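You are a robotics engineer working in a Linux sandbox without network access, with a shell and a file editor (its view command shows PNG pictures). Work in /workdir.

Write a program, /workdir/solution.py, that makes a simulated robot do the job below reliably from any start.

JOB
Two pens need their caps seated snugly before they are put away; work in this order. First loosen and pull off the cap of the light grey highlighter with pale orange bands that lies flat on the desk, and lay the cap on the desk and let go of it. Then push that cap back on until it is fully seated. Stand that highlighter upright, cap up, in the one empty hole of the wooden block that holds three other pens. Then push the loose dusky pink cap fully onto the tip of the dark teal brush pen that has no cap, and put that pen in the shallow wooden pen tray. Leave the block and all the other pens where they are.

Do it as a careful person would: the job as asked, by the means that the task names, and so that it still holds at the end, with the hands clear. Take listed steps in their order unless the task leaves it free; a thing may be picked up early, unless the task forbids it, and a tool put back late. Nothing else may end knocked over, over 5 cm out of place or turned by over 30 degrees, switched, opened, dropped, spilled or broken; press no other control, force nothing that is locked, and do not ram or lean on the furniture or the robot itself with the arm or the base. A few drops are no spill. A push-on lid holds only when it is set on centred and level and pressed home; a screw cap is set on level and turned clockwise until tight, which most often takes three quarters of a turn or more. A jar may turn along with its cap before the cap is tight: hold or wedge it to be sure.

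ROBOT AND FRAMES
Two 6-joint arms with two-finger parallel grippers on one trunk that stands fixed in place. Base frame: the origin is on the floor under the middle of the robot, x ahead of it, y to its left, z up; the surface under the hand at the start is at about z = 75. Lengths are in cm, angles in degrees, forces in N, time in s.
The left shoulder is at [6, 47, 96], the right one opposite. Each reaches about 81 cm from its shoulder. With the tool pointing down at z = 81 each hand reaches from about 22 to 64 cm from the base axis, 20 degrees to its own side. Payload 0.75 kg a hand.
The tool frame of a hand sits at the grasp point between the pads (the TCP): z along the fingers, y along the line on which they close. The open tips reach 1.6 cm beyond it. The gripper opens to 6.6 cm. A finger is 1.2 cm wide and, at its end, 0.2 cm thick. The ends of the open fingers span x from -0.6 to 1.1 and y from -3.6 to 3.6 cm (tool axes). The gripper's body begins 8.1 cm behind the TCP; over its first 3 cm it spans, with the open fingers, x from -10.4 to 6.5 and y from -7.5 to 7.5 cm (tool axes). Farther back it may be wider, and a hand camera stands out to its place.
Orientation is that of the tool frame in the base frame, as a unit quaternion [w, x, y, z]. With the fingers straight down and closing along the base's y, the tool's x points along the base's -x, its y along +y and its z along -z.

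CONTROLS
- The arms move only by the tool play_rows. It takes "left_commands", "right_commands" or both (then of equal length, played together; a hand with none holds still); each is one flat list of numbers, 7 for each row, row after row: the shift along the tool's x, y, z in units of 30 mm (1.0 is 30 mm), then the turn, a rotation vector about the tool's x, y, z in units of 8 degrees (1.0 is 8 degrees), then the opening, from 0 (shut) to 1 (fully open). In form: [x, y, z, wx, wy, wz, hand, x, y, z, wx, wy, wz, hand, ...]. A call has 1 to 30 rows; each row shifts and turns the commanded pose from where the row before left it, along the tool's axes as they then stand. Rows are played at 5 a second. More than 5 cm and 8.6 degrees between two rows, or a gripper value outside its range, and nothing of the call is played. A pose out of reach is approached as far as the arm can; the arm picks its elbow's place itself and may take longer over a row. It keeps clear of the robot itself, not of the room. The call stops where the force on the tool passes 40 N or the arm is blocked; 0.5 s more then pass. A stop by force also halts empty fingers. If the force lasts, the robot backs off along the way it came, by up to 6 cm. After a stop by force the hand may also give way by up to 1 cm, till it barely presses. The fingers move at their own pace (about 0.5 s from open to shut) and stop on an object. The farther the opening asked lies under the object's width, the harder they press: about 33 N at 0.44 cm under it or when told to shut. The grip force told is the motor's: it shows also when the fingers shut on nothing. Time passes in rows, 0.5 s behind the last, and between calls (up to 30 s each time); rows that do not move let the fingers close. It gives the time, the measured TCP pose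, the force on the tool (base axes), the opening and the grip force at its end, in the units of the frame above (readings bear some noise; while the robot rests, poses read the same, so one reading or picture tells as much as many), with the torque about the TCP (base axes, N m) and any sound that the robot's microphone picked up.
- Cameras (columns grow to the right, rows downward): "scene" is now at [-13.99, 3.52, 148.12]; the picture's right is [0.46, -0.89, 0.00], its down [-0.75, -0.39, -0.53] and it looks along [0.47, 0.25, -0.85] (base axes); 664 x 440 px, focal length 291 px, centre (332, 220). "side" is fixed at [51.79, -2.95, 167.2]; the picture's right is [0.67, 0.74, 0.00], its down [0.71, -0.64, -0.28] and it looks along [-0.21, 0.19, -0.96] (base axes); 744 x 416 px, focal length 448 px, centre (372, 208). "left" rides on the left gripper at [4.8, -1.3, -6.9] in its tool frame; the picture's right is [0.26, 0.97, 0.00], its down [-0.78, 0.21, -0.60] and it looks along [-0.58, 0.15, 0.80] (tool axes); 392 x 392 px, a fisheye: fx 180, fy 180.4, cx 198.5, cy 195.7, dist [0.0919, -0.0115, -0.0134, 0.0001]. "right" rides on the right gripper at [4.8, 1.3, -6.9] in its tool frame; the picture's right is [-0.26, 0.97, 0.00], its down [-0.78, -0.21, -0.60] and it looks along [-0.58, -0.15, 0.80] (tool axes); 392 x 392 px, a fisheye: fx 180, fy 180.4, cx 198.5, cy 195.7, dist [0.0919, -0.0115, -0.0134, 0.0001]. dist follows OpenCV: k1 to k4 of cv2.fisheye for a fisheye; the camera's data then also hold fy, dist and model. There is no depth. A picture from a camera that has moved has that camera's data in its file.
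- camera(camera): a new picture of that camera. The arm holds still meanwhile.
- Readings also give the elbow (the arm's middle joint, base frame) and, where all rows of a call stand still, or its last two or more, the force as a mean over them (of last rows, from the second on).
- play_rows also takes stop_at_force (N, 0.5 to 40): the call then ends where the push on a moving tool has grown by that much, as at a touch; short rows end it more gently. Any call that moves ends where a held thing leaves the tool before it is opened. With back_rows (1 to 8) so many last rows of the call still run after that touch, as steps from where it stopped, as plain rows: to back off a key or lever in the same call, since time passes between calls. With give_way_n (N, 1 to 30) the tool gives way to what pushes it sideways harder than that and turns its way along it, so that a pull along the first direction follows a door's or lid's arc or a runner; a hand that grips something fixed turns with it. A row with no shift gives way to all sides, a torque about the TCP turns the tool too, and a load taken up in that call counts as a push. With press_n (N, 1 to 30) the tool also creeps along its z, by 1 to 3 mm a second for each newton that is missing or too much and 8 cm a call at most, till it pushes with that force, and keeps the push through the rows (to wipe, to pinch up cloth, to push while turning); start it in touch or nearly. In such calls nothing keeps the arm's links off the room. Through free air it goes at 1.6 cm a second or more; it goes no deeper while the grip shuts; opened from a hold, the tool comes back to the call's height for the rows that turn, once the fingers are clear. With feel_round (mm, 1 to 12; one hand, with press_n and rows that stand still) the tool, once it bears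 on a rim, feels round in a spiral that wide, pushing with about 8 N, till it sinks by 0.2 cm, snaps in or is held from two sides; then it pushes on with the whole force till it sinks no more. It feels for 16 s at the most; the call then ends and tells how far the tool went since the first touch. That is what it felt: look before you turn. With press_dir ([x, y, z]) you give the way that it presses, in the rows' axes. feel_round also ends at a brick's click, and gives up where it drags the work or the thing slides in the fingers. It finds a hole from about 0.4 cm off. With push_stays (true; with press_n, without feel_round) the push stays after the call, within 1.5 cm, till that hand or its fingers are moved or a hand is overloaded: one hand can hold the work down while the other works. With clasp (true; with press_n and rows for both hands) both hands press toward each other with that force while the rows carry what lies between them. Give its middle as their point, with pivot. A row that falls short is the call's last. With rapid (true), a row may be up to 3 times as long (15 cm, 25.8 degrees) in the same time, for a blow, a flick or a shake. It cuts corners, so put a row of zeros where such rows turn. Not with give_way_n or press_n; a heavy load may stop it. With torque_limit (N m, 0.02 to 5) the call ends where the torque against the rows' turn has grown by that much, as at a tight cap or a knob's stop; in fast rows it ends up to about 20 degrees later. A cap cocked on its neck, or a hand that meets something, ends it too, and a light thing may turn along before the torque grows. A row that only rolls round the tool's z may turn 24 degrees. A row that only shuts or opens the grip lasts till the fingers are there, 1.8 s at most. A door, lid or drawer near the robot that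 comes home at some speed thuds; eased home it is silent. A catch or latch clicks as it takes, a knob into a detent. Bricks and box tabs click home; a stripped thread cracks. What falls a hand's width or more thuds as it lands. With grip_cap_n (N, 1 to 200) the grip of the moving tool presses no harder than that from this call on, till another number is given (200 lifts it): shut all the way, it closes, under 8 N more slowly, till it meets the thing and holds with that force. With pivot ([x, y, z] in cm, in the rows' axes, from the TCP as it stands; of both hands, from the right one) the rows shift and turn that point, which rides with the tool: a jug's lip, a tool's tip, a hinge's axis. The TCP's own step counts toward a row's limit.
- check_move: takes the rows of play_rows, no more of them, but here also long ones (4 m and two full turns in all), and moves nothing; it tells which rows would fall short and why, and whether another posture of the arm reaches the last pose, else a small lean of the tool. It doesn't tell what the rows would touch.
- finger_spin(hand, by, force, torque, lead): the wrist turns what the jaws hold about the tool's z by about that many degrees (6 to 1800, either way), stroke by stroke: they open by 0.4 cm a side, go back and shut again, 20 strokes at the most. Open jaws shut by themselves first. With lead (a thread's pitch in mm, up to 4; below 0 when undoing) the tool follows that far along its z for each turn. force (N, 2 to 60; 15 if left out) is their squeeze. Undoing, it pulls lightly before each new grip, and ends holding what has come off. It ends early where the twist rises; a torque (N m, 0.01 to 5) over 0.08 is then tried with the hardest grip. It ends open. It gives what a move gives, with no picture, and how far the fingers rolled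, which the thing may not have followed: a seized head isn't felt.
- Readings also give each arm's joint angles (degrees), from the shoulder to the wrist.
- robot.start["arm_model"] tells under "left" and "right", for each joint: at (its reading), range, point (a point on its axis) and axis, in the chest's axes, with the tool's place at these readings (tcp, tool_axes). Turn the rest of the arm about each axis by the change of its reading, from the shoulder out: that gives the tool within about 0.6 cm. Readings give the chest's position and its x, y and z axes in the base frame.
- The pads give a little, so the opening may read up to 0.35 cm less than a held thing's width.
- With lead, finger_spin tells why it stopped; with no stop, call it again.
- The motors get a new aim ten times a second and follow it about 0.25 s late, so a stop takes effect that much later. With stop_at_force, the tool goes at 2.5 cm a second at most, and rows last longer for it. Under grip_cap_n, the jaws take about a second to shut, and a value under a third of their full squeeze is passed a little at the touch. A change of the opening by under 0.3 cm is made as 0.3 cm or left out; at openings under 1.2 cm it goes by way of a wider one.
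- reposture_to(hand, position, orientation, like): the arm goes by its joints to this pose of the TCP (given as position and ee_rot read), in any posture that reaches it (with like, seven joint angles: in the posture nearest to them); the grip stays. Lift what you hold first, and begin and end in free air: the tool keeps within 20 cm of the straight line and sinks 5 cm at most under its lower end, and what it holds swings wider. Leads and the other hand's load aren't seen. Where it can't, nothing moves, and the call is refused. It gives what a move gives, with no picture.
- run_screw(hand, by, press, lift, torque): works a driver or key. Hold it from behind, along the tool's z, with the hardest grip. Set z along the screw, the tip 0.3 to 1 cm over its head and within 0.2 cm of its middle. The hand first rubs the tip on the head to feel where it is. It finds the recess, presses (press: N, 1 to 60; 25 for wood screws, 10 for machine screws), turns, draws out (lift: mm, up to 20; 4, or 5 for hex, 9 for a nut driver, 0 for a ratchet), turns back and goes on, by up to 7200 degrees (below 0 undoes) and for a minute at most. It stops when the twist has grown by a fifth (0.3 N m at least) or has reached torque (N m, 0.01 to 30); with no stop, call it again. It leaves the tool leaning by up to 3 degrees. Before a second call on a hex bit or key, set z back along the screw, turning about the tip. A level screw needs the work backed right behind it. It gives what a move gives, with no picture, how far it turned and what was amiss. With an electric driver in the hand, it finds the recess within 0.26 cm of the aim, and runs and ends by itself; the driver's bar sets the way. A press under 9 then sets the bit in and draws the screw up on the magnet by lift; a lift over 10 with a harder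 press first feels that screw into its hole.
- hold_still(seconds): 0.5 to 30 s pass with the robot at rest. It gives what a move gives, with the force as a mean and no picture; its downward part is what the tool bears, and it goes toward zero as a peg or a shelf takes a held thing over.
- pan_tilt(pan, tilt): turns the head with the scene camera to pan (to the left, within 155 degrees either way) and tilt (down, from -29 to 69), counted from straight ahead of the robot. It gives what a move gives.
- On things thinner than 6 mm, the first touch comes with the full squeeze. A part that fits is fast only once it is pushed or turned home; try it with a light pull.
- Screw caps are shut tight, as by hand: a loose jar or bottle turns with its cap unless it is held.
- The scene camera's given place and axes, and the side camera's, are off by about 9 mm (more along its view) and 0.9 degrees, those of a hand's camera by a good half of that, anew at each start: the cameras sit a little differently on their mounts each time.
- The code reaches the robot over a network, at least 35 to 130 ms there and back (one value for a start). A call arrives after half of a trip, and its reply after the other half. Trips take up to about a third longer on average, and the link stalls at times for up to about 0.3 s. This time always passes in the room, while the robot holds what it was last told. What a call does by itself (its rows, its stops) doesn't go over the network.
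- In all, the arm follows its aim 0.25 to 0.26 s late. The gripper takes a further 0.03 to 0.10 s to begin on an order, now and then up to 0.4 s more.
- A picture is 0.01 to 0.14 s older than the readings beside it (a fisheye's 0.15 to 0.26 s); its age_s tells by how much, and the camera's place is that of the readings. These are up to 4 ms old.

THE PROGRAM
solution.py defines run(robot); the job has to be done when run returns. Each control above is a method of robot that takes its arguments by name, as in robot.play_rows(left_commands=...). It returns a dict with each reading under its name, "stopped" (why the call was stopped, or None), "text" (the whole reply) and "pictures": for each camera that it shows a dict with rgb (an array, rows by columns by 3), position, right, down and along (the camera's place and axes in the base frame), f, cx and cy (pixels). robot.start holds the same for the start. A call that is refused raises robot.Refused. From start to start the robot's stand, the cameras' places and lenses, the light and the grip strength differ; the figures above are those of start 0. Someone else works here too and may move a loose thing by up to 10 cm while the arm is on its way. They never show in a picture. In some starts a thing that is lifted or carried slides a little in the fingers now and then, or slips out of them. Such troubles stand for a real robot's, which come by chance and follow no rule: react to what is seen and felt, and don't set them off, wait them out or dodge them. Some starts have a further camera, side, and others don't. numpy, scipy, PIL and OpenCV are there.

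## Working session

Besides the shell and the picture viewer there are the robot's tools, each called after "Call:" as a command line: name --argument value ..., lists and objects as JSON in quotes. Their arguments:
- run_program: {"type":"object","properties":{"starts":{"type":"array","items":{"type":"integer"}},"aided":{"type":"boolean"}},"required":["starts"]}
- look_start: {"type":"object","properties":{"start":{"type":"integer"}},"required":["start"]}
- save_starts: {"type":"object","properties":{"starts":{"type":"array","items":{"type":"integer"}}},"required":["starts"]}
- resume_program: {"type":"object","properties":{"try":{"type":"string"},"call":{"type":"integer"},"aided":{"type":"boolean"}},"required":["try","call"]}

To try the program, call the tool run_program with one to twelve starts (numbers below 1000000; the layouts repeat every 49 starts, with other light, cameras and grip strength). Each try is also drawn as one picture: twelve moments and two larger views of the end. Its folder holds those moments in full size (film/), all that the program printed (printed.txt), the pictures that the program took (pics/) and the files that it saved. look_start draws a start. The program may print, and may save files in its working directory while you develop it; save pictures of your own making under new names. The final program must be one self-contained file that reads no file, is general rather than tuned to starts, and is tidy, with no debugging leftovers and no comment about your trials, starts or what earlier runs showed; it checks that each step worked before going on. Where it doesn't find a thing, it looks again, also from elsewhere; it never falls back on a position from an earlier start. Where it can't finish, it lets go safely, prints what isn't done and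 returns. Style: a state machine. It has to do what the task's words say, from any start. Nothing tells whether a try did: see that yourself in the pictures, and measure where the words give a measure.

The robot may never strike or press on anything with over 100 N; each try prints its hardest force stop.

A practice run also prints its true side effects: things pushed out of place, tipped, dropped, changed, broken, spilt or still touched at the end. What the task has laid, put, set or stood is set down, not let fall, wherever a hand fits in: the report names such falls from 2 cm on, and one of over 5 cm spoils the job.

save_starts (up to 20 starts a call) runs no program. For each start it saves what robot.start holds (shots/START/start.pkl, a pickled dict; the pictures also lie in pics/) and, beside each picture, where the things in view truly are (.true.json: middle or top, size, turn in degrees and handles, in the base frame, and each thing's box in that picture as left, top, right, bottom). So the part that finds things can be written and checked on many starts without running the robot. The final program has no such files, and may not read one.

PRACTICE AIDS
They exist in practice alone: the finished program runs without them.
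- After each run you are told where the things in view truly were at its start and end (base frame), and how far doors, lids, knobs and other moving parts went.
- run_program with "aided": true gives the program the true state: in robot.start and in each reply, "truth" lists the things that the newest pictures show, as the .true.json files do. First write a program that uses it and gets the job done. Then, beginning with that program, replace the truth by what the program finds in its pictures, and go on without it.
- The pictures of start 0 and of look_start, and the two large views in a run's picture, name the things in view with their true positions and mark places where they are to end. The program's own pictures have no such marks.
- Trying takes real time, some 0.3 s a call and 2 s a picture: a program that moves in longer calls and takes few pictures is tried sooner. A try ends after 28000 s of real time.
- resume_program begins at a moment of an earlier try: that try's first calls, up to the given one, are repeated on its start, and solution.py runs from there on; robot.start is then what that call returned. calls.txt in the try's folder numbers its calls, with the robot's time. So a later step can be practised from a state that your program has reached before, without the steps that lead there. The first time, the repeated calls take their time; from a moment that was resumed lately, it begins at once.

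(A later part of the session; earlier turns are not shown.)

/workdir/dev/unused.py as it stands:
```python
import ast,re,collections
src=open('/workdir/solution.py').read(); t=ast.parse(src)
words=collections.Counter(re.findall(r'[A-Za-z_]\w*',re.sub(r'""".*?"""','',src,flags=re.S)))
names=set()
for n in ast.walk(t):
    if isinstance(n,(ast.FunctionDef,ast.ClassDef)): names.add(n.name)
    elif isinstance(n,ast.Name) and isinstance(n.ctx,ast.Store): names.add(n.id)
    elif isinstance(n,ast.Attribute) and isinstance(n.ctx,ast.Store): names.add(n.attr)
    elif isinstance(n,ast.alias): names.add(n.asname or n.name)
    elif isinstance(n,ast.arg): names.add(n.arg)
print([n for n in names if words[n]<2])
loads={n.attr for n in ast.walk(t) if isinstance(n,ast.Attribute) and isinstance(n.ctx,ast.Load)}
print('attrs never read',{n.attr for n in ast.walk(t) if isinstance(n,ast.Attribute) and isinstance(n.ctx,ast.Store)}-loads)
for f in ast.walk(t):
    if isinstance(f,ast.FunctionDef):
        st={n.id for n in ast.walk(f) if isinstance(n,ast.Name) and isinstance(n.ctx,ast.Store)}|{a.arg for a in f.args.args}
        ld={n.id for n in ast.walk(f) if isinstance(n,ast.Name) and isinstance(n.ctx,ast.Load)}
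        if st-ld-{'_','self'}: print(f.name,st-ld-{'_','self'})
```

```bash
cd /workdir/runs/049_start6174; awk '/^== recap/{c++} c==3' log.txt | grep -E "^==|MISFIT|GAUGE|LEAD|!!|TROUBLE|^      l w.*hold|SHUT|meeting" | sed -E 's/ +/ /g; s/bias \[[^]]*\] \[[^]]*\]//; s/ yaw [-0-9.]+//' | awk '/^ l w/{l=$0; next} {print $0 (/MISFIT/? " |" l : "")}' | cut -c1-150 | head -64; ls | grep -E "look_4[0-9][0-9]_r" | tr '\n' ' '
```

```text
== recap call 405 t 854.9 cpu 65
 SHUT 418 l [-0.9, 0.6, 5.7] [-6.8, 8.6, 8.1] 0.98 [ 60. 52. 69. 23. 37. 135.]
 meeting [ 38. -14. 84.] hd 90.0 el 0.0 ups [ 0.71 -0. 0.71] [-0.87 0. 0.5 ]
 MISFIT [5.51 2.56 5.99 0. ] true gap 5.71 | l w 0.96  hold at 1.73 y -0.04 deep 0.10 lean 26.8 true [36.7, -11.9, 83.4] y-9.0 t91
 GAUGE 434 -0.3
 MISFIT [2.46 0.5 5.86 0. ] true gap 2.81 | l w 0.96  hold at 1.86 y -0.00 deep -0.39 lean 27.0 true [36.7, -11.9, 83.4] y-9.0 t91
 GAUGE 441 -1.05
 MISFIT [3.06 0.14 1.96 0. ] true gap 3.4 | l w 0.96  hold at 1.79 y 0.05 deep -0.82 lean 27.2 true [36.7, -11.9, 83.5] y-9.0 t92
 GAUGE 448 -0.82
 MISFIT [2.99 0.12 1. 0. ] true gap 3.29 | l w 0.96  hold at 1.78 y 0.06 deep -0.88 lean 27.0 true [36.7, -11.9, 83.6] y-9.0 t92
 GAUGE 453 -0.8
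 MISFIT [3.05 0.12 0.65 0. ] true gap 3.29 | l w 0.96  hold at 1.80 y 0.05 deep -0.80 lean 27.3 true [36.7, -11.9, 83.6] y-9.0 t92
 GAUGE 458 -0.78
 MISFIT [2.96 0.03 0.17 0. ] true gap 3.29 | l w 0.96  hold at 1.82 y 0.05 deep -0.77 lean 27.5 true [36.7, -11.9, 83.6] y-9.0 t92
 GAUGE 465 -0.79
 MISFIT [3.11 0.34 0.37 0. ] true gap 3.51 | l w 0.96  hold at 1.81 y 0.05 deep -0.77 lean 27.4 true [36.7, -11.9, 83.7] y-9.0 t92
 GAUGE 472 -0.8
 MISFIT [3.06 0.1 0.43 0. ] true gap 3.38 | l w 0.96  hold at 1.80 y 0.05 deep -0.78 lean 27.4 true [36.7, -11.9, 83.7] y-9.0 t92
 GAUGE 479 -0.78
 MISFIT [2.94 0.03 0.43 0. ] true gap 3.29 | l w 0.96  hold at 1.80 y 0.05 deep -0.78 lean 27.3 true [36.7, -11.9, 83.8] y-9.0 t92
 GAUGE 484 -0.79
 MISFIT [3.04 0.07 0.19 0. ] true gap 3.49 | l w 0.96  hold at 1.82 y 0.05 deep -0.79 lean 27.4 true [36.7, -11.9, 83.8] y-9.0 t92
 GAUGE 491 -0.82
 MISFIT [3.12 0.06 0.13 0. ] true gap 3.48 | l w 0.96  hold at 1.80 y 0.05 deep -0.78 lean 27.3 true [36.7, -11.9, 83.8] y-9.0 t92
 GAUGE 496 -0.77
 MISFIT [3.08 0.07 0.31 0. ] true gap 3.38 | l w 0.96  hold at 1.80 y 0.05 deep -0.79 lean 27.2 true [36.7, -12.0, 83.8] y-9.0 t92
 GAUGE 502 -1.63
 MISFIT [3.24 0.96 0.18 0. ] true gap 3.29 | l w 0.96  hold at 1.61 y 0.20 deep -1.74 lean 27.0 true [36.7, -12.0, 83.9] y-9.0 t92
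 GAUGE 509 -2.75
 MISFIT [3.17 0.9 0.87 0. ] true gap 3.04 | l w 0.96  hold at 1.44 y 0.38 deep -2.60 lean 27.2 true [36.7, -12.0, 83.9] y-9.0 t92
 GAUGE 515 -2.61
 MISFIT [3.04 0.17 0.54 0. ] true gap 3.06 | l w 0.96  hold at 1.44 y 0.38 deep -2.60 lean 27.1 true [36.7, -12.0, 83.9] y-9.0 t92
 GAUGE 521 -2.6
 MISFIT [3.08 0.19 0.7 0. ] true gap 3.06 | l w 0.96  hold at 1.44 y 0.38 deep -2.60 lean 27.1 true [36.7, -12.0, 83.9] y-9.0 t92
 GAUGE 528 -2.58
 MISFIT [2.57 1. 4.15 1. ] true gap 3.0 | l w 0.96  hold at 1.38 y 0.36 deep -2.49 lean 28.8 true [36.7, -12.0, 83.9] y-9.0 t92
 MISFIT [3.27 0.48 1.29 0. ] true gap 3.3 | l w 0.96  hold at 1.44 y 0.38 deep -2.57 lean 27.2 true [36.7, -12.0, 83.9] y-9.0 t92
 GAUGE 537 -2.85
 MISFIT [3.13 0.51 1.54 0. ] true gap 3.15 | l w 0.96  hold at 1.36 y 0.44 deep -2.92 lean 27.4 true [36.7, -12.0, 84.0] y-9.0 t92
 GAUGE 543 -2.92
 MISFIT [3.02 0.02 1.56 0. ] true gap 3.13 | l w 0.96  hold at 1.30 y 0.43 deep -2.89 lean 28.5 true [36.7, -12.0, 84.0] y-9.0 t92
 GAUGE 548 -2.92
 MISFIT [2.99 0.04 0.48 0. ] true gap 3.0 | l w 0.96  hold at 1.34 y 0.44 deep -2.91 lean 27.8 true [36.7, -12.0, 84.0] y-9.0 t92
 GAUGE 553 -2.92
 MISFIT [2.48 0.99 3.95 1. ] true gap 3.0 | l w 0.96  hold at 1.35 y 0.39 deep -2.63 lean 28.9 true [36.7, -12.0, 84.0] y-9.0 t92
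 MISFIT [3.44 0.74 1.52 0. ] true gap 3.5 | l w 0.96  hold at 1.36 y 0.44 deep -2.92 lean 27.4 true [36.7, -12.0, 84.0] y-9.0 t92
 GAUGE 561 -2.92
 MISFIT [3.04 0.32 1.66 0. ] true gap 3.11 | l w 0.96  hold at 1.35 y 0.44 deep -2.92 lean 27.4 true [36.7, -12.0, 84.0] y-9.0 t92
 GAUGE 566 -2.92
 MISFIT [3.12 0.14 0.91 0. ] true gap 3.13 | l w 0.96  hold at 1.36 y 0.44 deep -2.92 lean 27.4 true [36.7, -12.0, 84.0] y-9.0 t92
 GAUGE 571 -2.92
 MISFIT [2.53 1.19 3.69 1. ] true gap 3.14 | l w 0.96  hold at 1.32 y 0.38 deep -2.59 lean 29.7 true [36.7, -12.0, 84.0] y-9.0 t92
 MISFIT [3.47 0.9 1.15 0. ] true gap 3.5 | l w 0.96  hold at 1.39 y 0.45 deep -2.95 lean 26.7 true [36.7, -12.0, 84.0] y-9.0 t92
 GAUGE 580 -2.92
 MISFIT [3.08 0.3 2.01 0. ] true gap 3.13 | l w 0.96  hold at 1.35 y 0.44 deep -2.92 lean 27.4 true [36.7, -12.0, 84.0] y-9.0 t92
 GAUGE 585 -2.93
 MISFIT [2.47 1.18 3.67 1. ] true gap 3.16 | l w 0.96  hold at 1.36 y 0.38 deep -2.62 lean 28.8 true [36.7, -12.0, 84.0] y-9.0 t92
 MISFIT [3.46 0.75 1.64 0. ] true gap 3.51 | l w 0.96  hold at 1.36 y 0.44 deep -2.92 lean 27.4 true [36.7, -12.0, 84.0] y-9.0 t92
 GAUGE 594 -2.92
 MISFIT [2.65 0.79 2.36 1. ] true gap 3.11 | l w 0.96  hold at 1.34 y 0.39 deep -2.63 lean 29.0 true [36.7, -12.0, 84.0] y-9.0 t92
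 MISFIT [3.49 1.09 3.35 0. ] true gap 3.51 | l w 0.96  hold at 1.36 y 0.44 deep -2.96 lean 27.3 true [36.7, -12.0, 84.0] y-9.0 t92
 GAUGE 604 -2.91
 MISFIT [3. 0.05 2.07 0. ] true gap 3.08 | l w 0.96  hold at 1.31 y 0.43 deep -2.90 lean 28.4 true [36.7, -12.0, 84.0] y-9.0 t92
 GAUGE 609 -2.92
look_429_r.jpg look_434_r.jpg look_436_r.jpg look_441_r.jpg look_443_r.jpg look_448_r.jpg look_450_r.jpg look_453_r.jpg look_455_r.jpg look_458_r.jpg look_460_r.jpg look_465_r.jpg look_467_r.jpg look_472_r.jpg look_474_r.jpg look_479_r.jpg look_481_r.jpg look_484_r.jpg look_486_r.jpg look_491_r.jpg look_493_r.jpg look_496_r.jpg look_498_r.jpg 
```

```bash
cd /workdir/runs/049_start6174; grep -E "SEE (450|455|460|486) |look (450|455|460|486) " log.txt | cut -c1-100; python - <<'E'
import cv2,numpy as np,glob
def crop(f,b):
    im=cv2.imread(f); return cv2.resize(im[b[1]:b[3],b[0]:b[2]],(500,500),interpolation=cv2.INTER_CUBIC)
raw=lambda f,b:cv2.resize(cv2.imread(f)[b[1]//2:b[3]//2,b[0]//2:b[2]//2],(500,500),interpolation=cv2.INTER_CUBIC)
print(glob.glob('pics/46[01]_*png')+glob.glob('pics/459_*png'))
b=(200,30,560,390)
cv2.imwrite('/workdir/m.png',np.hstack([crop('look_460_r.jpg',b),crop('look_460_l.jpg',(200,100,600,500)),crop('look_517_r.jpg' if glob.glob('look_517_r.jpg') else 'look_515_r.jpg',b)]))
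E
```

```text
   SEE 450 recap r highlighter held 0.25 0.69
   SEE 450 recap l highlighter's_cap held 0.25 0.59
   SEE 450 recap l highlighter seen 0.25 0.60
   SEE 450 recap r - seen 0.45 0.60
   SEE 450 recap r - seen 0.3 0.14
   look 450 [0.67, 0.45, 0.59, 0.0]
   SEE 455 recap r highlighter held 0.25 0.69
   SEE 455 recap l highlighter's_cap held 0.25 0.60
   SEE 455 recap l highlighter seen 0.25 0.60
   SEE 455 recap r - seen 0.45 0.61
   SEE 455 recap r - seen 0.3 0.13
   look 455 [0.67, 0.43, 0.59, 0.0]
   SEE 460 recap r highlighter held 0.25 0.69
   SEE 460 recap l highlighter's_cap held 0.25 0.58
   SEE 460 recap l highlighter seen 0.25 0.60
   SEE 460 recap r - seen 0.45 0.60
   SEE 460 recap r - seen 0.3 0.15
   look 460 [0.67, 0.5, 0.59, 0.0]
   SEE 486 recap r highlighter held 0.25 0.69
   SEE 486 recap l highlighter's_cap held 0.25 0.63
   SEE 486 recap l highlighter seen 0.25 0.59
   SEE 486 recap r - seen 0.45 0.60
   SEE 486 recap r - seen 0.3 0.14
   look 486 [0.67, 0.49, 0.57, 0.0]
['pics/461_left.png']
```

View /workdir/m.png

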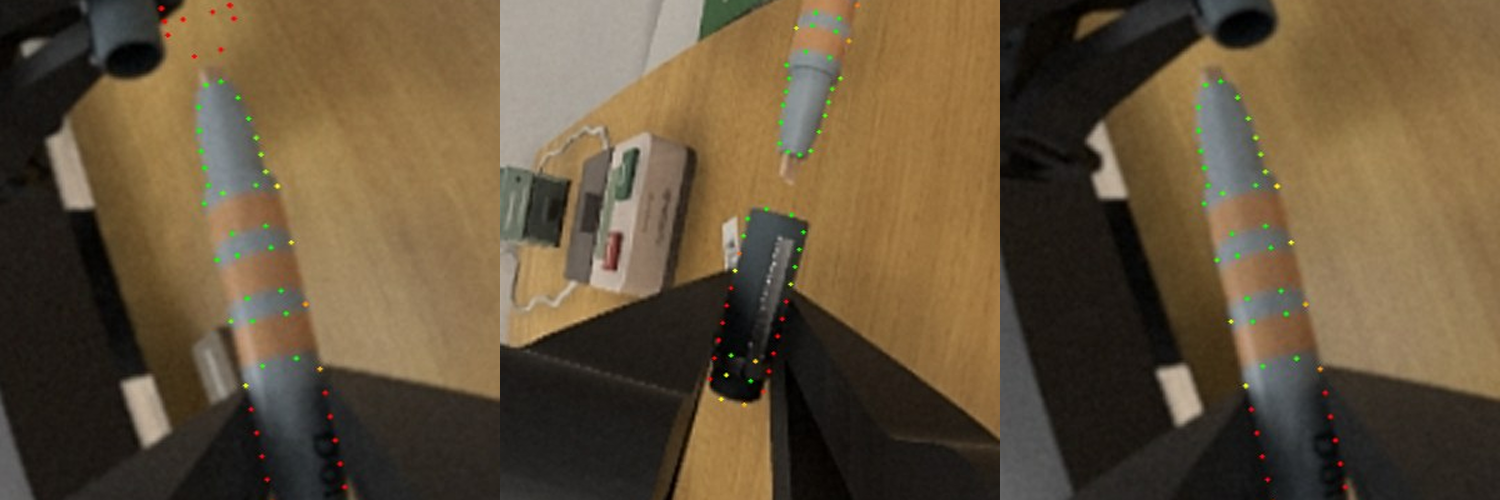

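```bash
cd /workdir/runs/049_start6174; grep -E "meeting|travel .* l to|GAUGE|^      [lr] w.*hold|threaded" log.txt | sed -E 's/ +/ /g; s/ yaw [-0-9.]+//' | awk '/meeting/{m=1; n=0} m&&/travel/{print} /GAUGE/&&m{print; print a; print b; m=0} /^ l w/{a=$0} /^ r w/{b=$0}' | cut -c1-170; grep -A3 -E "look (460|521|548) " log.txt | sed -E 's/ +/ /g' | cut -c1-170; grep -n "def fit" -B48 -A28 ../../dev/p_see.py
```

```text
 travel 36 l to [ 31.94 -11.9 87.5 ] err [-0.1 0.39 -0.95] margin 22 [ 78. 44. 82. -88. 41. -141.]
 travel 68 l to [37.96 -5.7 79.95] err [ 0.01 0.09 -0.13] margin 22 [ 53. 48. 68. 23. 44. 129.]
 travel 84 l to [37.98 -5.97 83.55] err [-0.17 0.25 -0.61] margin 25 [ 53. 45. 67. 22. 48. 131.]
 travel 102 l to [ 37.87 -11.72 84.01] err [-0.11 0.11 -0.23] margin 20 [ 72. 50. 76. -93. 36. -140.]
 GAUGE 110 0.12
 l w 1.1 bias [-0.35 0.04 0.1 ] [-1.54 2.35 2.81] hold at 2.28 y 0.05 deep 0.12 lean 27.6 true [37.1, -11.7, 83.2] y0.0 t87
 r w 0.96 bias [-0.24 -0.26 -0.12] [ 1.66 -3.28 -3.01] hold at -3.55 y -0.02 deep 0.15 lean 27.9 true [36.8, -19.9, 82.9] y0.0 t91
 travel 206 l to [34.67 -6.98 87.5 ] err [0.09 0.03 0.34] margin 27 [ 76. 40. 86. -86. 47. -138.]
 travel 238 l to [38.09 0.22 80.05] err [ 0.1 0.13 -0.19] margin 22 [45. 48. 69. 32. 60. 89.]
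 travel 253 l to [37.94 0.67 83.55] err [ 0.01 0.19 -0.59] margin 26 [45. 44. 69. 31. 63. 92.]
 travel 272 l to [40.38 -5.88 84.04] err [ 0.11 -0.11 -0. ] margin 24 [ 70. 46. 84. -94. 41. -134.]
 GAUGE 280 0.05
 l w 1.24 bias [-0.32 0.05 0.21] [-1.82 2.26 3.2 ] hold at 2.16 y 0.10 deep 0.14 lean 28.0 true [40.1, -5.8, 83.1] y5.0 t87
 r w 0.96 bias [-0.13 -0.33 -0.15] [ 2.12 -2.61 -3.81] hold at -3.57 y -0.02 deep 0.08 lean 26.8 true [41.2, -14.2, 82.9] y9.0 t89
 travel 358 l to [ 31.94 -11.9 87.5 ] err [0.08 0.17 0.26] margin 22 [ 78. 43. 82. -88. 41. -142.]
 travel 390 l to [31.98 -8.78 79.96] err [-0.18 0.21 0.01] margin 24 [ 60. 46. 72. 22. 39. 135.]
 travel 406 l to [32.2 -8.62 83.55] err [-0.16 0.2 -0.61] margin 25 [ 60. 43. 71. 20. 43. 138.]
 travel 426 l to [ 37.98 -12.25 84.07] err [-0.09 0.01 -0.45] margin 19 [ 72. 51. 74. -91. 36. -142.]
 GAUGE 434 -0.3
 l w 0.96 bias [-0.37 0.03 -0.06] [-1.6 2.3 2.9] hold at 1.96 y -0.04 deep 0.04 lean 27.2 true [36.7, -11.9, 83.4] y-9.0 t91
 r w 0.96 bias [-0.35 -0.13 -0.12] [ 0.95 -4.09 -1.86] hold at -3.55 y -0.01 deep 0.09 lean 26.2 true [37.0, -20.3, 82.7] y-48.0 t91
 travel 696 l to [ 37.98 -11.92 84.03] err [ 0.01 -0.17 0.03] margin 20 [ 72. 50. 75. -93. 35. -140.]
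 GAUGE 705 -0.18
 l w 1.04 bias [-0.25 0. 0.26] [-1.61 2.81 2.88] hold at 2.08 y -0.02 deep 0.04 lean 27.7 true [37.3, -11.9, 83.6] y-175.0 t85
 r w 0.96 bias [-0.04 -0.35 -0.1 ] [ 2.3 -2.11 -4.11] hold at -3.62 y -0.01 deep 0.11 lean 27.5 true [37.3, -20.6, 83.0] y-6.0 t91
 travel 788 l to [ 31.94 -11.9 87.5 ] err [0.1 0.16 0.43] margin 22 [ 78. 43. 82. -89. 41. -141.]
 travel 822 l to [31.99 -8.6 79.88] err [-0.19 0.31 -0.09] margin 24 [ 60. 46. 73. 23. 39. 135.]
 travel 839 l to [31.79 -8.67 83.55] err [ 0.11 0.28 -0.32] margin 24 [ 60. 43. 71. 19. 43. 140.]
 travel 858 l to [ 37.92 -11.75 84.1 ] err [-0.27 0.03 -0.16] margin 19 [ 72. 49. 77. -95. 34. -138.]
 GAUGE 866 -0.05
 l w 1.12 bias [-0.32 0.01 0.2 ] [-1.72 2.53 2.96] hold at 2.23 y -0.04 deep 0.12 lean 28.1 true [37.2, -11.7, 83.4] y-180.0 t88
 r w 0.96 bias [-0.17 -0.34 -0.06] [ 1.98 -3.43 -3.26] hold at -3.53 y -0.02 deep 0.11 lean 29.2 true [36.9, -20.2, 83.2] y-168.0 t91
 travel 1047 l to [37.9 -5.7 84.03] err [-0.5 0.32 -0.22] margin 24 [ 72. 42. 89. -91. 41. -138.]
 GAUGE 1055 -0.03
 l w 0.86 bias [-0.23 -0.08 -0.03] [ 0.3 1.24 -0.68] hold at -2.28 y -0.01 deep 0.18 lean 19.6 true [37.1, -2.2, 83.1] y-5.0 t93
 r w 1.04 bias [-0.23 -0.09 -0.05] [ 0.69 0.46 -1.09] hold at 2.82 y 0.04 deep 0.17 lean 28.6 true [37.2, -14.0, 83.6] y-2.0 t86
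 look 460 [0.67, 0.5, 0.59, 0.0]
 r w 0.96 bias [-0.19 -0.48 0.03] [ 2.67 -4.56 -4.66] hold at -3.55 y -0.03 deep 0.10 lean 26.2 yaw 0.5 true [36.5, -20.8, 83.2] y-67.0 t93
 l w 0.96 bias [-0.35 0.06 0.36] [-1.43 4.77 2.75] hold at 1.82 y 0.05 deep -0.77 lean 27.5 yaw -0.4 true [36.7, -11.9, 83.6] y-9.0 t92
 MISFIT [2.96 0.03 0.17 0. ] true gap 3.29
--
 look 521 [0.66, 0.35, 0.63]
 r w 0.96 bias [-0.16 -0.37 0.08] [ 2.44 -4.73 -3.69] hold at -3.56 y -0.03 deep 0.10 lean 26.1 yaw 0.4 true [35.2, -20.4, 84.9] y-55.0 t93
 l w 0.96 bias [-0.27 0.01 0.27] [-1.25 4.14 3.12] hold at 1.44 y 0.38 deep -2.60 lean 27.1 yaw -0.1 true [36.7, -12.0, 83.9] y-9.0 t92
 GAUGE 521 -2.6
--
 look 548 [0.66, 0.4, 0.63]
 r w 0.96 bias [-0.13 -0.37 0.11] [ 3.01 -4.74 -3.36] hold at -3.55 y -0.03 deep 0.11 lean 26.1 yaw 0.4 true [35.1, -20.4, 85.1] y-51.0 t92
 l w 0.96 bias [-0.28 0.01 0.31] [-0.66 4.06 3.4 ] hold at 1.35 y 0.44 deep -2.92 lean 27.5 yaw 0.0 true [36.7, -12.0, 84.0] y-9.0 t92
 GAUGE 548 -2.92
129-            best, scores = tried[np.arange(len(best)), scores.argmax(1)], scores.max(1)
130-        places, turns = placed(best[[scores.argmax()]])
131-        return self.rate(shape, Pose(places[0], turns[0])), Pose(places[0], turns[0])
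132-
133-
134-class Sight:
135-    """A shape, as it shows in a view."""
136-
137-    def __init__(self, view, shape, body):
138-        self.view, self.shape, self.body = view, shape, body
139-        self.targets = self.normals = self.weights = None
140-
141-    def outline(self, pose):
142-        own, *rest = (part[0] for part in self.view.trace(self.shape, pose.p[None], pose.R[None]))
143-        return pose.point(own), *rest
144-
145-    def measure(self, pose, reach):
146-        """Finds the shape's edges within so many pixels of where they would be at a pose."""
147-        view, (_, pixels, normals, depths) = self.view, self.outline(pose)
148-        offsets = np.arange(-reach, reach + 0.1, 0.5)
149-        line = pixels + normals * offsets[:, None, None]
150-        span = normals * np.clip(depths, 1.2, 2.5)[:, None]
151-        step = view.sample(view.features, line - span) - view.sample(view.features, line + span)
152-        clear = view.sample(view.clear, line - span) * view.sample(view.clear, line + span)
153-        good = likeness(step, self.shape.contrast) * clear
154-        best = np.argmax(good * np.exp(-0.5 * (offsets[:, None] / reach) ** 2), axis=0)
155-        fine = offsets[best, None] + np.arange(-2.0, 2.1, 0.5)
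156-        profile = view.sample(view.rgb, pixels[:, None] + normals[:, None] * fine[..., None])
157-        fall = (np.diff(profile, axis=1) * (profile[:, -1:] - profile[:, :1])).sum(-1)
158-        fall = np.maximum(fall - 0.3 * fall.max(axis=1, keepdims=True), 0) + 1e-6
159-        found = (fall * (fine[:, 1:] - 0.25)).sum(1) / fall.sum(1)
160-        self.targets, self.normals = pixels + normals * found[:, None], normals
161-        self.weights = good[best, np.arange(len(best))] ** 2 * self.shape.weight
162-
163-    def linearised(self, bodies):
164-        """How far the outline misses its edges, and how that changes as the bodies move."""
165-        points, pixels = self.outline(self.body.place())[:2]
166-        nudged = self.view.pixels(points + 0.01 * np.eye(3)[:, None]) - self.view.pixels(points)
167-        slope = (nudged * self.normals).sum(-1).T / 0.01
168-        rows = np.zeros((len(points), len(bodies), 6))
169-        for sign, line in ((1, self.body.line()), (-1, self.view.camera.line())):
170-            for link in line:
171-                place = link.place()
172-                rows[:, bodies.index(link)] += sign * np.hstack(
173-                    [slope @ place.R, np.cross(points - place.p, slope) @ place.R])
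174-        return rows.reshape(len(points), -1), ((self.targets - pixels) * self.normals).sum(1), self.weights
175-
176-
177:def fit(sights):
178-    """Moves the bodies until the outlines lie on the edges that were found for them."""
179-    bodies = list(dict.fromkeys(body for sight in sights for body in sight.body.line() + sight.view.camera.line()))
180-    stiffness = np.concatenate([body.slack for body in bodies]) ** -2.0
181-    for scales in ((50, 20, 6, 3, 2, 1.5), (2, 1), (1.5, 0.8), (1, 0.7)):
182-        for scale in scales:
183-            J, errors, weights = (np.concatenate(part) for part in zip(*(sight.linearised(bodies) for sight in sights)))
184-            weights = weights / (1 + (errors / scale) ** 2) ** 2
185-            offsets = np.concatenate([body.offset() for body in bodies])
186-            step = np.linalg.solve(J.T @ (J * weights[:, None]) + np.diag(stiffness),
187-                                   J.T @ (weights * errors) - stiffness * offsets)
188-            for body, change in zip(bodies, step.reshape(-1, 6)):
189-                body.pose = body.pose * Pose(change[:3], rotation(change[3:]))
190-        for sight in sights:
191-            sight.measure(sight.body.place(), 2.0)
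```

```bash
cd /workdir/dev; cat t38.py; cat rp2.py | head -50; grep -E "SQUEEZE|     F " ../runs/049_start6174/log.txt | awk '/SQUEEZE 731/{p=1} p{print; n++} n>15{exit}' | sed -E 's/ +/ /g' | cut -c1-130; grep -B5 "SQUEEZE 731" ../runs/049_start6174/log.txt | sed -E 's/ +/ /g' | cut -c1-170
```

```text
from lib import *
from types import SimpleNamespace as NS
from functools import lru_cache
class Arm2:
    hand = property(lambda s: s.pose * s.bias)
@lru_cache(None)
def index(run):
    calls = [int(l.split()[0]) for l in open(f'/workdir/runs/{run}/calls.txt') if l.split()[-1] == 'camera']
    fs = sorted((f for f in glob.glob(f'/workdir/runs/{run}/pics/*.png') if not os.path.basename(f).startswith('000')), key=lambda f: int(os.path.basename(f).split('_')[0]))
    return {n: f[:-4] for n, f in zip(calls, fs)}
def parked(run, side): return [f for f in index(run).values() if f.endswith(side)][0]
def sessions(run):
    cams = [(n, f.split('_')[-1]) for n, f in index(run).items()]
    out, k = [], 0
    while k < len(cams) - 1:
        seq, k0 = [], k
        while k < len(cams) - 1 and cams[k + 1][0] == cams[k][0] + 1 and {cams[k][1], cams[k + 1][1]} == set(SIDES) and (not seq or cams[k][1] == cams[k0][1]):
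            seq.append((cams[k][0], cams[k + 1][0])); k += 2
        if len(seq) > 2 and cams[k0 - 1][1] != cams[k0][1] and [t for _, t in cams[k0 - 4:k0]] == [cams[k0 - 1][1]] * 4:
            out.append(dict(run=run, pen_side=cams[k0][1], pairs=seq, before={s: [n for n, t in cams[:k0] if t == s][-1] for s in SIDES}))
        if not seq: k += 1
    return out
ST = start(0); NOM = {s: tool(ST, s).inverse() * campose(ST['pictures'][s]) for s in SIDES}
def replay(s, each):
    run, pics, arms = s['run'], {}, {}
    rig = NS(robot=NS(camera=lambda camera: {'pictures': pics}))
    desk = Desk(); pen = desk.marker if s['pen_side'] == 'right' else desk.brush; pen.capped = False
    def show(arm, n):
        pics[arm.side] = filepic(index(run)[n]); arm.pose = campose(pics[arm.side]) * NOM[arm.side].inverse()
    for side, n0 in zip(SIDES, (2, 4)):
        a = arms[side] = Arm2(); a.side, a.mount, a.bias = side, NOM[side], HERE
        calibrate(a, [(filepic(f'/workdir/runs/{run}/pics/000_{side}'), 6.6), (filepic(parked(run, side)), 6.6)])
        t = a.load = pen if side == s['pen_side'] else pen.cap
        a.width = 2 * t.shape.radius - 0.1
        show(a, s['before'][side])
        lean = np.degrees(np.arcsin(abs(a.pose.R[2, 0])))
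        t.hold = t.first_hold = centred(hold_for(t.grasp.places[0], t.grasp.facing, lean), 0.1)
        for _ in range(2):
            look = Look(rig, a); look.see_load(a); look.keep()
        a.bias = HERE
    pen_arm = arms[s['pen_side']]; cap_arm = [a for a in arms.values() if a is not pen_arm][0]
    rig.other = lambda arm: cap_arm
    c = Capping(NS(rig=rig), pen, pen_arm); looks = []
    keep = Look.keep
    def kept(self): looks.append(self); keep(self)
    Look.keep = kept
    try:
        for k, (n1, n2) in enumerate(s['pairs']):
            show(pen_arm, n1); show(cap_arm, n2)
            try:
                if k and not r[3] and r[0] > pen.tip_length and hasattr(c, 'gauge'): c.gauge()
                r = c.observe(FAR, False) if k == 0 else c.observe()
            except Trouble as e: print(n1, e); break
            each(c, k, n1, r, looks[-1])
    finally: Look.keep = keep
def draw(look, arm, text, Z=3):
    view = look.views[arm]
    im = cv2.resize(np.ascontiguousarray(view.rgb[..., ::-1].astype(np.uint8)), None, fx=Z, fy=Z, interpolation=cv2.INTER_CUBIC)
    for S in look.sights:
        if S.view is not view: continue
        for p, g in zip(S.outline(S.body.place())[1], np.sqrt(S.weights / S.shape.weight)):
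            a = tuple(np.round(((p + .5) * Z - .5) * 16).clip(-1e5, 1e5).astype(int).tolist())
            cv2.circle(im, a, 22, (0, int(255 * min(1, 2 * g)), int(255 * min(1, 2 - 2 * g))), -1, cv2.LINE_AA, 4)
    x = 110 if arm.side == 'right' else 165
    im = im[25 * Z:165 * Z, x * Z:(x + 100) * Z].copy(); cv2.putText(im, text, (4, 20), 0, .6, (255, 255, 255), 2); return im
if __name__ == '__main__':
    s = sessions(sys.argv[1])[int(sys.argv[2])]; ims = []
    def each(c, k, n, r, look):
        pen, cap = c.poses(); m = pen.local(cap.p)
        print(n, np.array(r), m[1:], [round(S.view.rate(S.shape, S.body.place()), 2) for S in look.sights], *(f"| {t.hold.local(PINCH)[[0, 2]]} {np.degrees(np.arcsin(abs(t.hold.R[2, 0]))):.0f}" for t in (c.pen, c.cap)))
        ims.append(np.vstack([draw(look, a, str(n)) for a in (c.pen_arm, c.cap_arm)]))
    replay(s, each)
    sel = [ims[int(k)] for k in sys.argv[3:]] or ims[:5]
    cv2.imwrite('/workdir/m.png', np.hstack(sel))
import rp,sys
from rp import *
from multiprocessing import Pool
seqs=[s for run in sorted(glob.glob('/workdir/runs/02[2347]_*')) for s in parse(run)]
with Pool(min(os.cpu_count(),6)) as pool: R=pool.map(replay,seqs)
pickle.dump((seqs,R),open(sys.argv[1],'wb'))
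for st in ('recap','cap_brush'):
    E=[];S=[];B=[]
    for s,o in zip(seqs,R):
        if s['state']!=st: continue
        E+=[np.r_[x[:3],1/len(o)] for x in o[2:] if x]; B+=[x[3] for x in o[1:] if x]
        S+=[x[4] for x,l in zip(o,s['looks']) if x and l['gap']<(1.0 if st=='recap' else 1.4)]
    E=np.array(E); w=E[:,3]; print(st,len(E),'gap,tilt,z mean',np.average(E[:,:3],0,w),'rms',np.sqrt(np.average(E[:,:3]**2,0,w)),'max',np.abs(E[:,:3]).max(0),'seated aside rms',np.sqrt(np.mean(np.square(S))).round(3),len(S),'both',np.mean(B).round(2))
 SQUEEZE 731 [ 72. 50. 75. -92. 36. -140.] [ 28. 21. 110. 41. 49. 104.]
 F 731 l [-2.4 1.2 0.35] 3 r [ 5.69 -1.03 -0.93] 6 gap [0.78 0.05 0.86] 
 F 732 l [-1.53 2.18 -2.07] 3 r [ 8.31 -2.61 -1.98] 9 gap [0.79 0.04 0.89] 
 F 733 l [-4.34 1.15 -1.11] 5 r [13.09 -7.13 -2.39] 15 gap [0.73 0.02 1.24] 
 F 734 l [-3.85 1.99 -3.12] 5 r [11.77 -0.32 -0.16] 12 gap [0.66 0.01 1.76] 
 F 735 l [-16.15 -0.64 -1.95] 16 r [12.45 1.04 -0.57] 13 gap [0.49 0.12 2.09] 
 F 736 l [-19.7 -2.35 -1.07] 20 r [16.97 2.42 0.33] 17 gap [0.48 0.11 2.39] 
 F 737 l [-22.16 -1.45 -0.01] 22 r [ 6.86 12.22 -2.05] 14 gap [0.25 0.18 2.75] 
 F 738 l [-24.27 0.08 1.33] 24 r [ 22.73 -14.05 -1.2 ] 27 gap [-0.07 0.16 3.05] 
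 F 739 l [-17.79 2.73 0.09] 18 r [13.31 11.05 -1.09] 17 gap [0.06 0.26 2.55] 
 F 740 l [-21. -0.95 0.16] 21 r [ 26.01 -13.58 -0.67] 29 gap [-0.16 0.21 3.22] 
 F 741 l [-19.19 2.71 0.22] 19 r [13.19 12.44 -0.99] 18 gap [-0.02 0.49 3.06] 
 F 742 l [-26.13 -0.78 0.17] 26 r [ 28.65 -16.47 -1.43] 33 gap [-0.23 0.26 3.77] 
 F 743 l [-25.31 0.49 1.36] 25 r [16.58 12.43 -2.16] 21 gap [-0.31 0.4 3.21] snap
 F 744 l [-16.67 4.83 -0.33] 17 r [20.31 7.52 -1.65] 22 gap [-0.38 0.49 3.5 ] snap
 SQUEEZE 808 [ 75. 55. 66. -84. 46. -143.] [ 25. 33. 94. 40. 73. 103.]
 look 731 [0.76, 0.58, 0.5, 0.38]
 r w 0.96 bias [-0.16 -0.03 -0.25] [ 2.77 -0.39 -3.71] hold at -3.70 y -0.04 deep 0.30 lean 29.7 yaw -0.2 true [37.2, -18.1, 83.7] y-19.0 t93
 l w 1.02 bias [-0.33 0.14 -0.09] [-0.47 3.84 1.86] hold at 2.11 y 0.03 deep -0.14 lean 25.7 yaw 0.1 true [37.7, -11.7, 83.6] y-175.0 t85
 MISFIT [0.78 0.05 0.86 1. ] true gap 0.8
!! threaded 731
 SQUEEZE 731 [ 72. 50. 75. -92. 36. -140.] [ 28. 21. 110. 41. 49. 104.]
```

```bash
cd /workdir/dev; ls; cat build.sh; wc -l p_*.py; awk 'length>120 {print FILENAME": "FNR}' p_*.py; python unused.py
```

```text
an1.py
an10.py
an11.py
an2.py
an3.py
an4.py
an5.py
an6.py
an7.py
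an8.py
an9.py
bak1
bak2
bak3
bak4
bak5
bak6
bak7
base.pkl
base.py
build.sh
cmp.py
dbg.py
e1.py
e10.py
e11.py
e2.py
e3.py
e4.py
e5.py
e6.py
e60.py
e7.py
e8.py
e9.py
ed.py
endm.py
final_v1.py
final_v2.py
final_v3.py
fing.pkl
fing.py
fing2.py
fing3.py
it.sh
kin.py
lib.py
mk_tw.sh
mont.py
new.pkl
old_see.py
old_shape.py
p_arm.py
p_cap.py
p_find.py
p_geom.py
p_job.py
p_put.py
p_see.py
p_shape.py
p_work.py
rp.py
rp2.py
see.py
shifts.json
sm.sh
sound.pkl
t1.py
t10.py
t11.py
t12.py
t13.py
t14.py
t15.py
t16.py
t17.py
t18.py
t19.py
t2.out
t2.py
t20.py
t21.py
t22.py
t23.py
t24.py
t24_v1.txt
t24_v2.txt
t25.py
t26.py
t27.py
t28.py
t29.py
t3.py
t30.py
t31.py
t32.py
t33.py
t34.py
t35.py
t36.py
t37.py
t38.py
t39.py
t4.py
t40.py
t41.py
t42.py
t43.py
t44.py
t45.py
t46.py
t47.py
t48.py
t49.py
t5.py
t50.py
t6.py
t7.py
t8.out
t8.py
t9.py
unused.py
v1.py
v2.py
x1.py
x2.py
x3.py
x4.py
x_stress.py
x_tw.py
x_tw2.py
#!/bin/bash
cd /workdir/dev
P="p_geom.py p_arm.py p_see.py p_shape.py p_find.py p_work.py p_cap.py p_put.py p_job.py"
if [ "$1" = final ]; then cat $P > ../solution.py; else (cat $P; echo "DEV_TRIES = ${1:-1}"; cat dbg.py $2) > ../solution.py; fi
python -m py_compile ../solution.py && wc -l ../solution.py
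  294 p_arm.py
  247 p_cap.py
  227 p_find.py
  195 p_geom.py
  225 p_job.py
  191 p_put.py
  191 p_see.py
  154 p_shape.py
  302 p_work.py
 2026 total
['__getattr__', 'o', '__mul__']
attrs never read set()
_keep {'r'}
_hole {'slack'}
```

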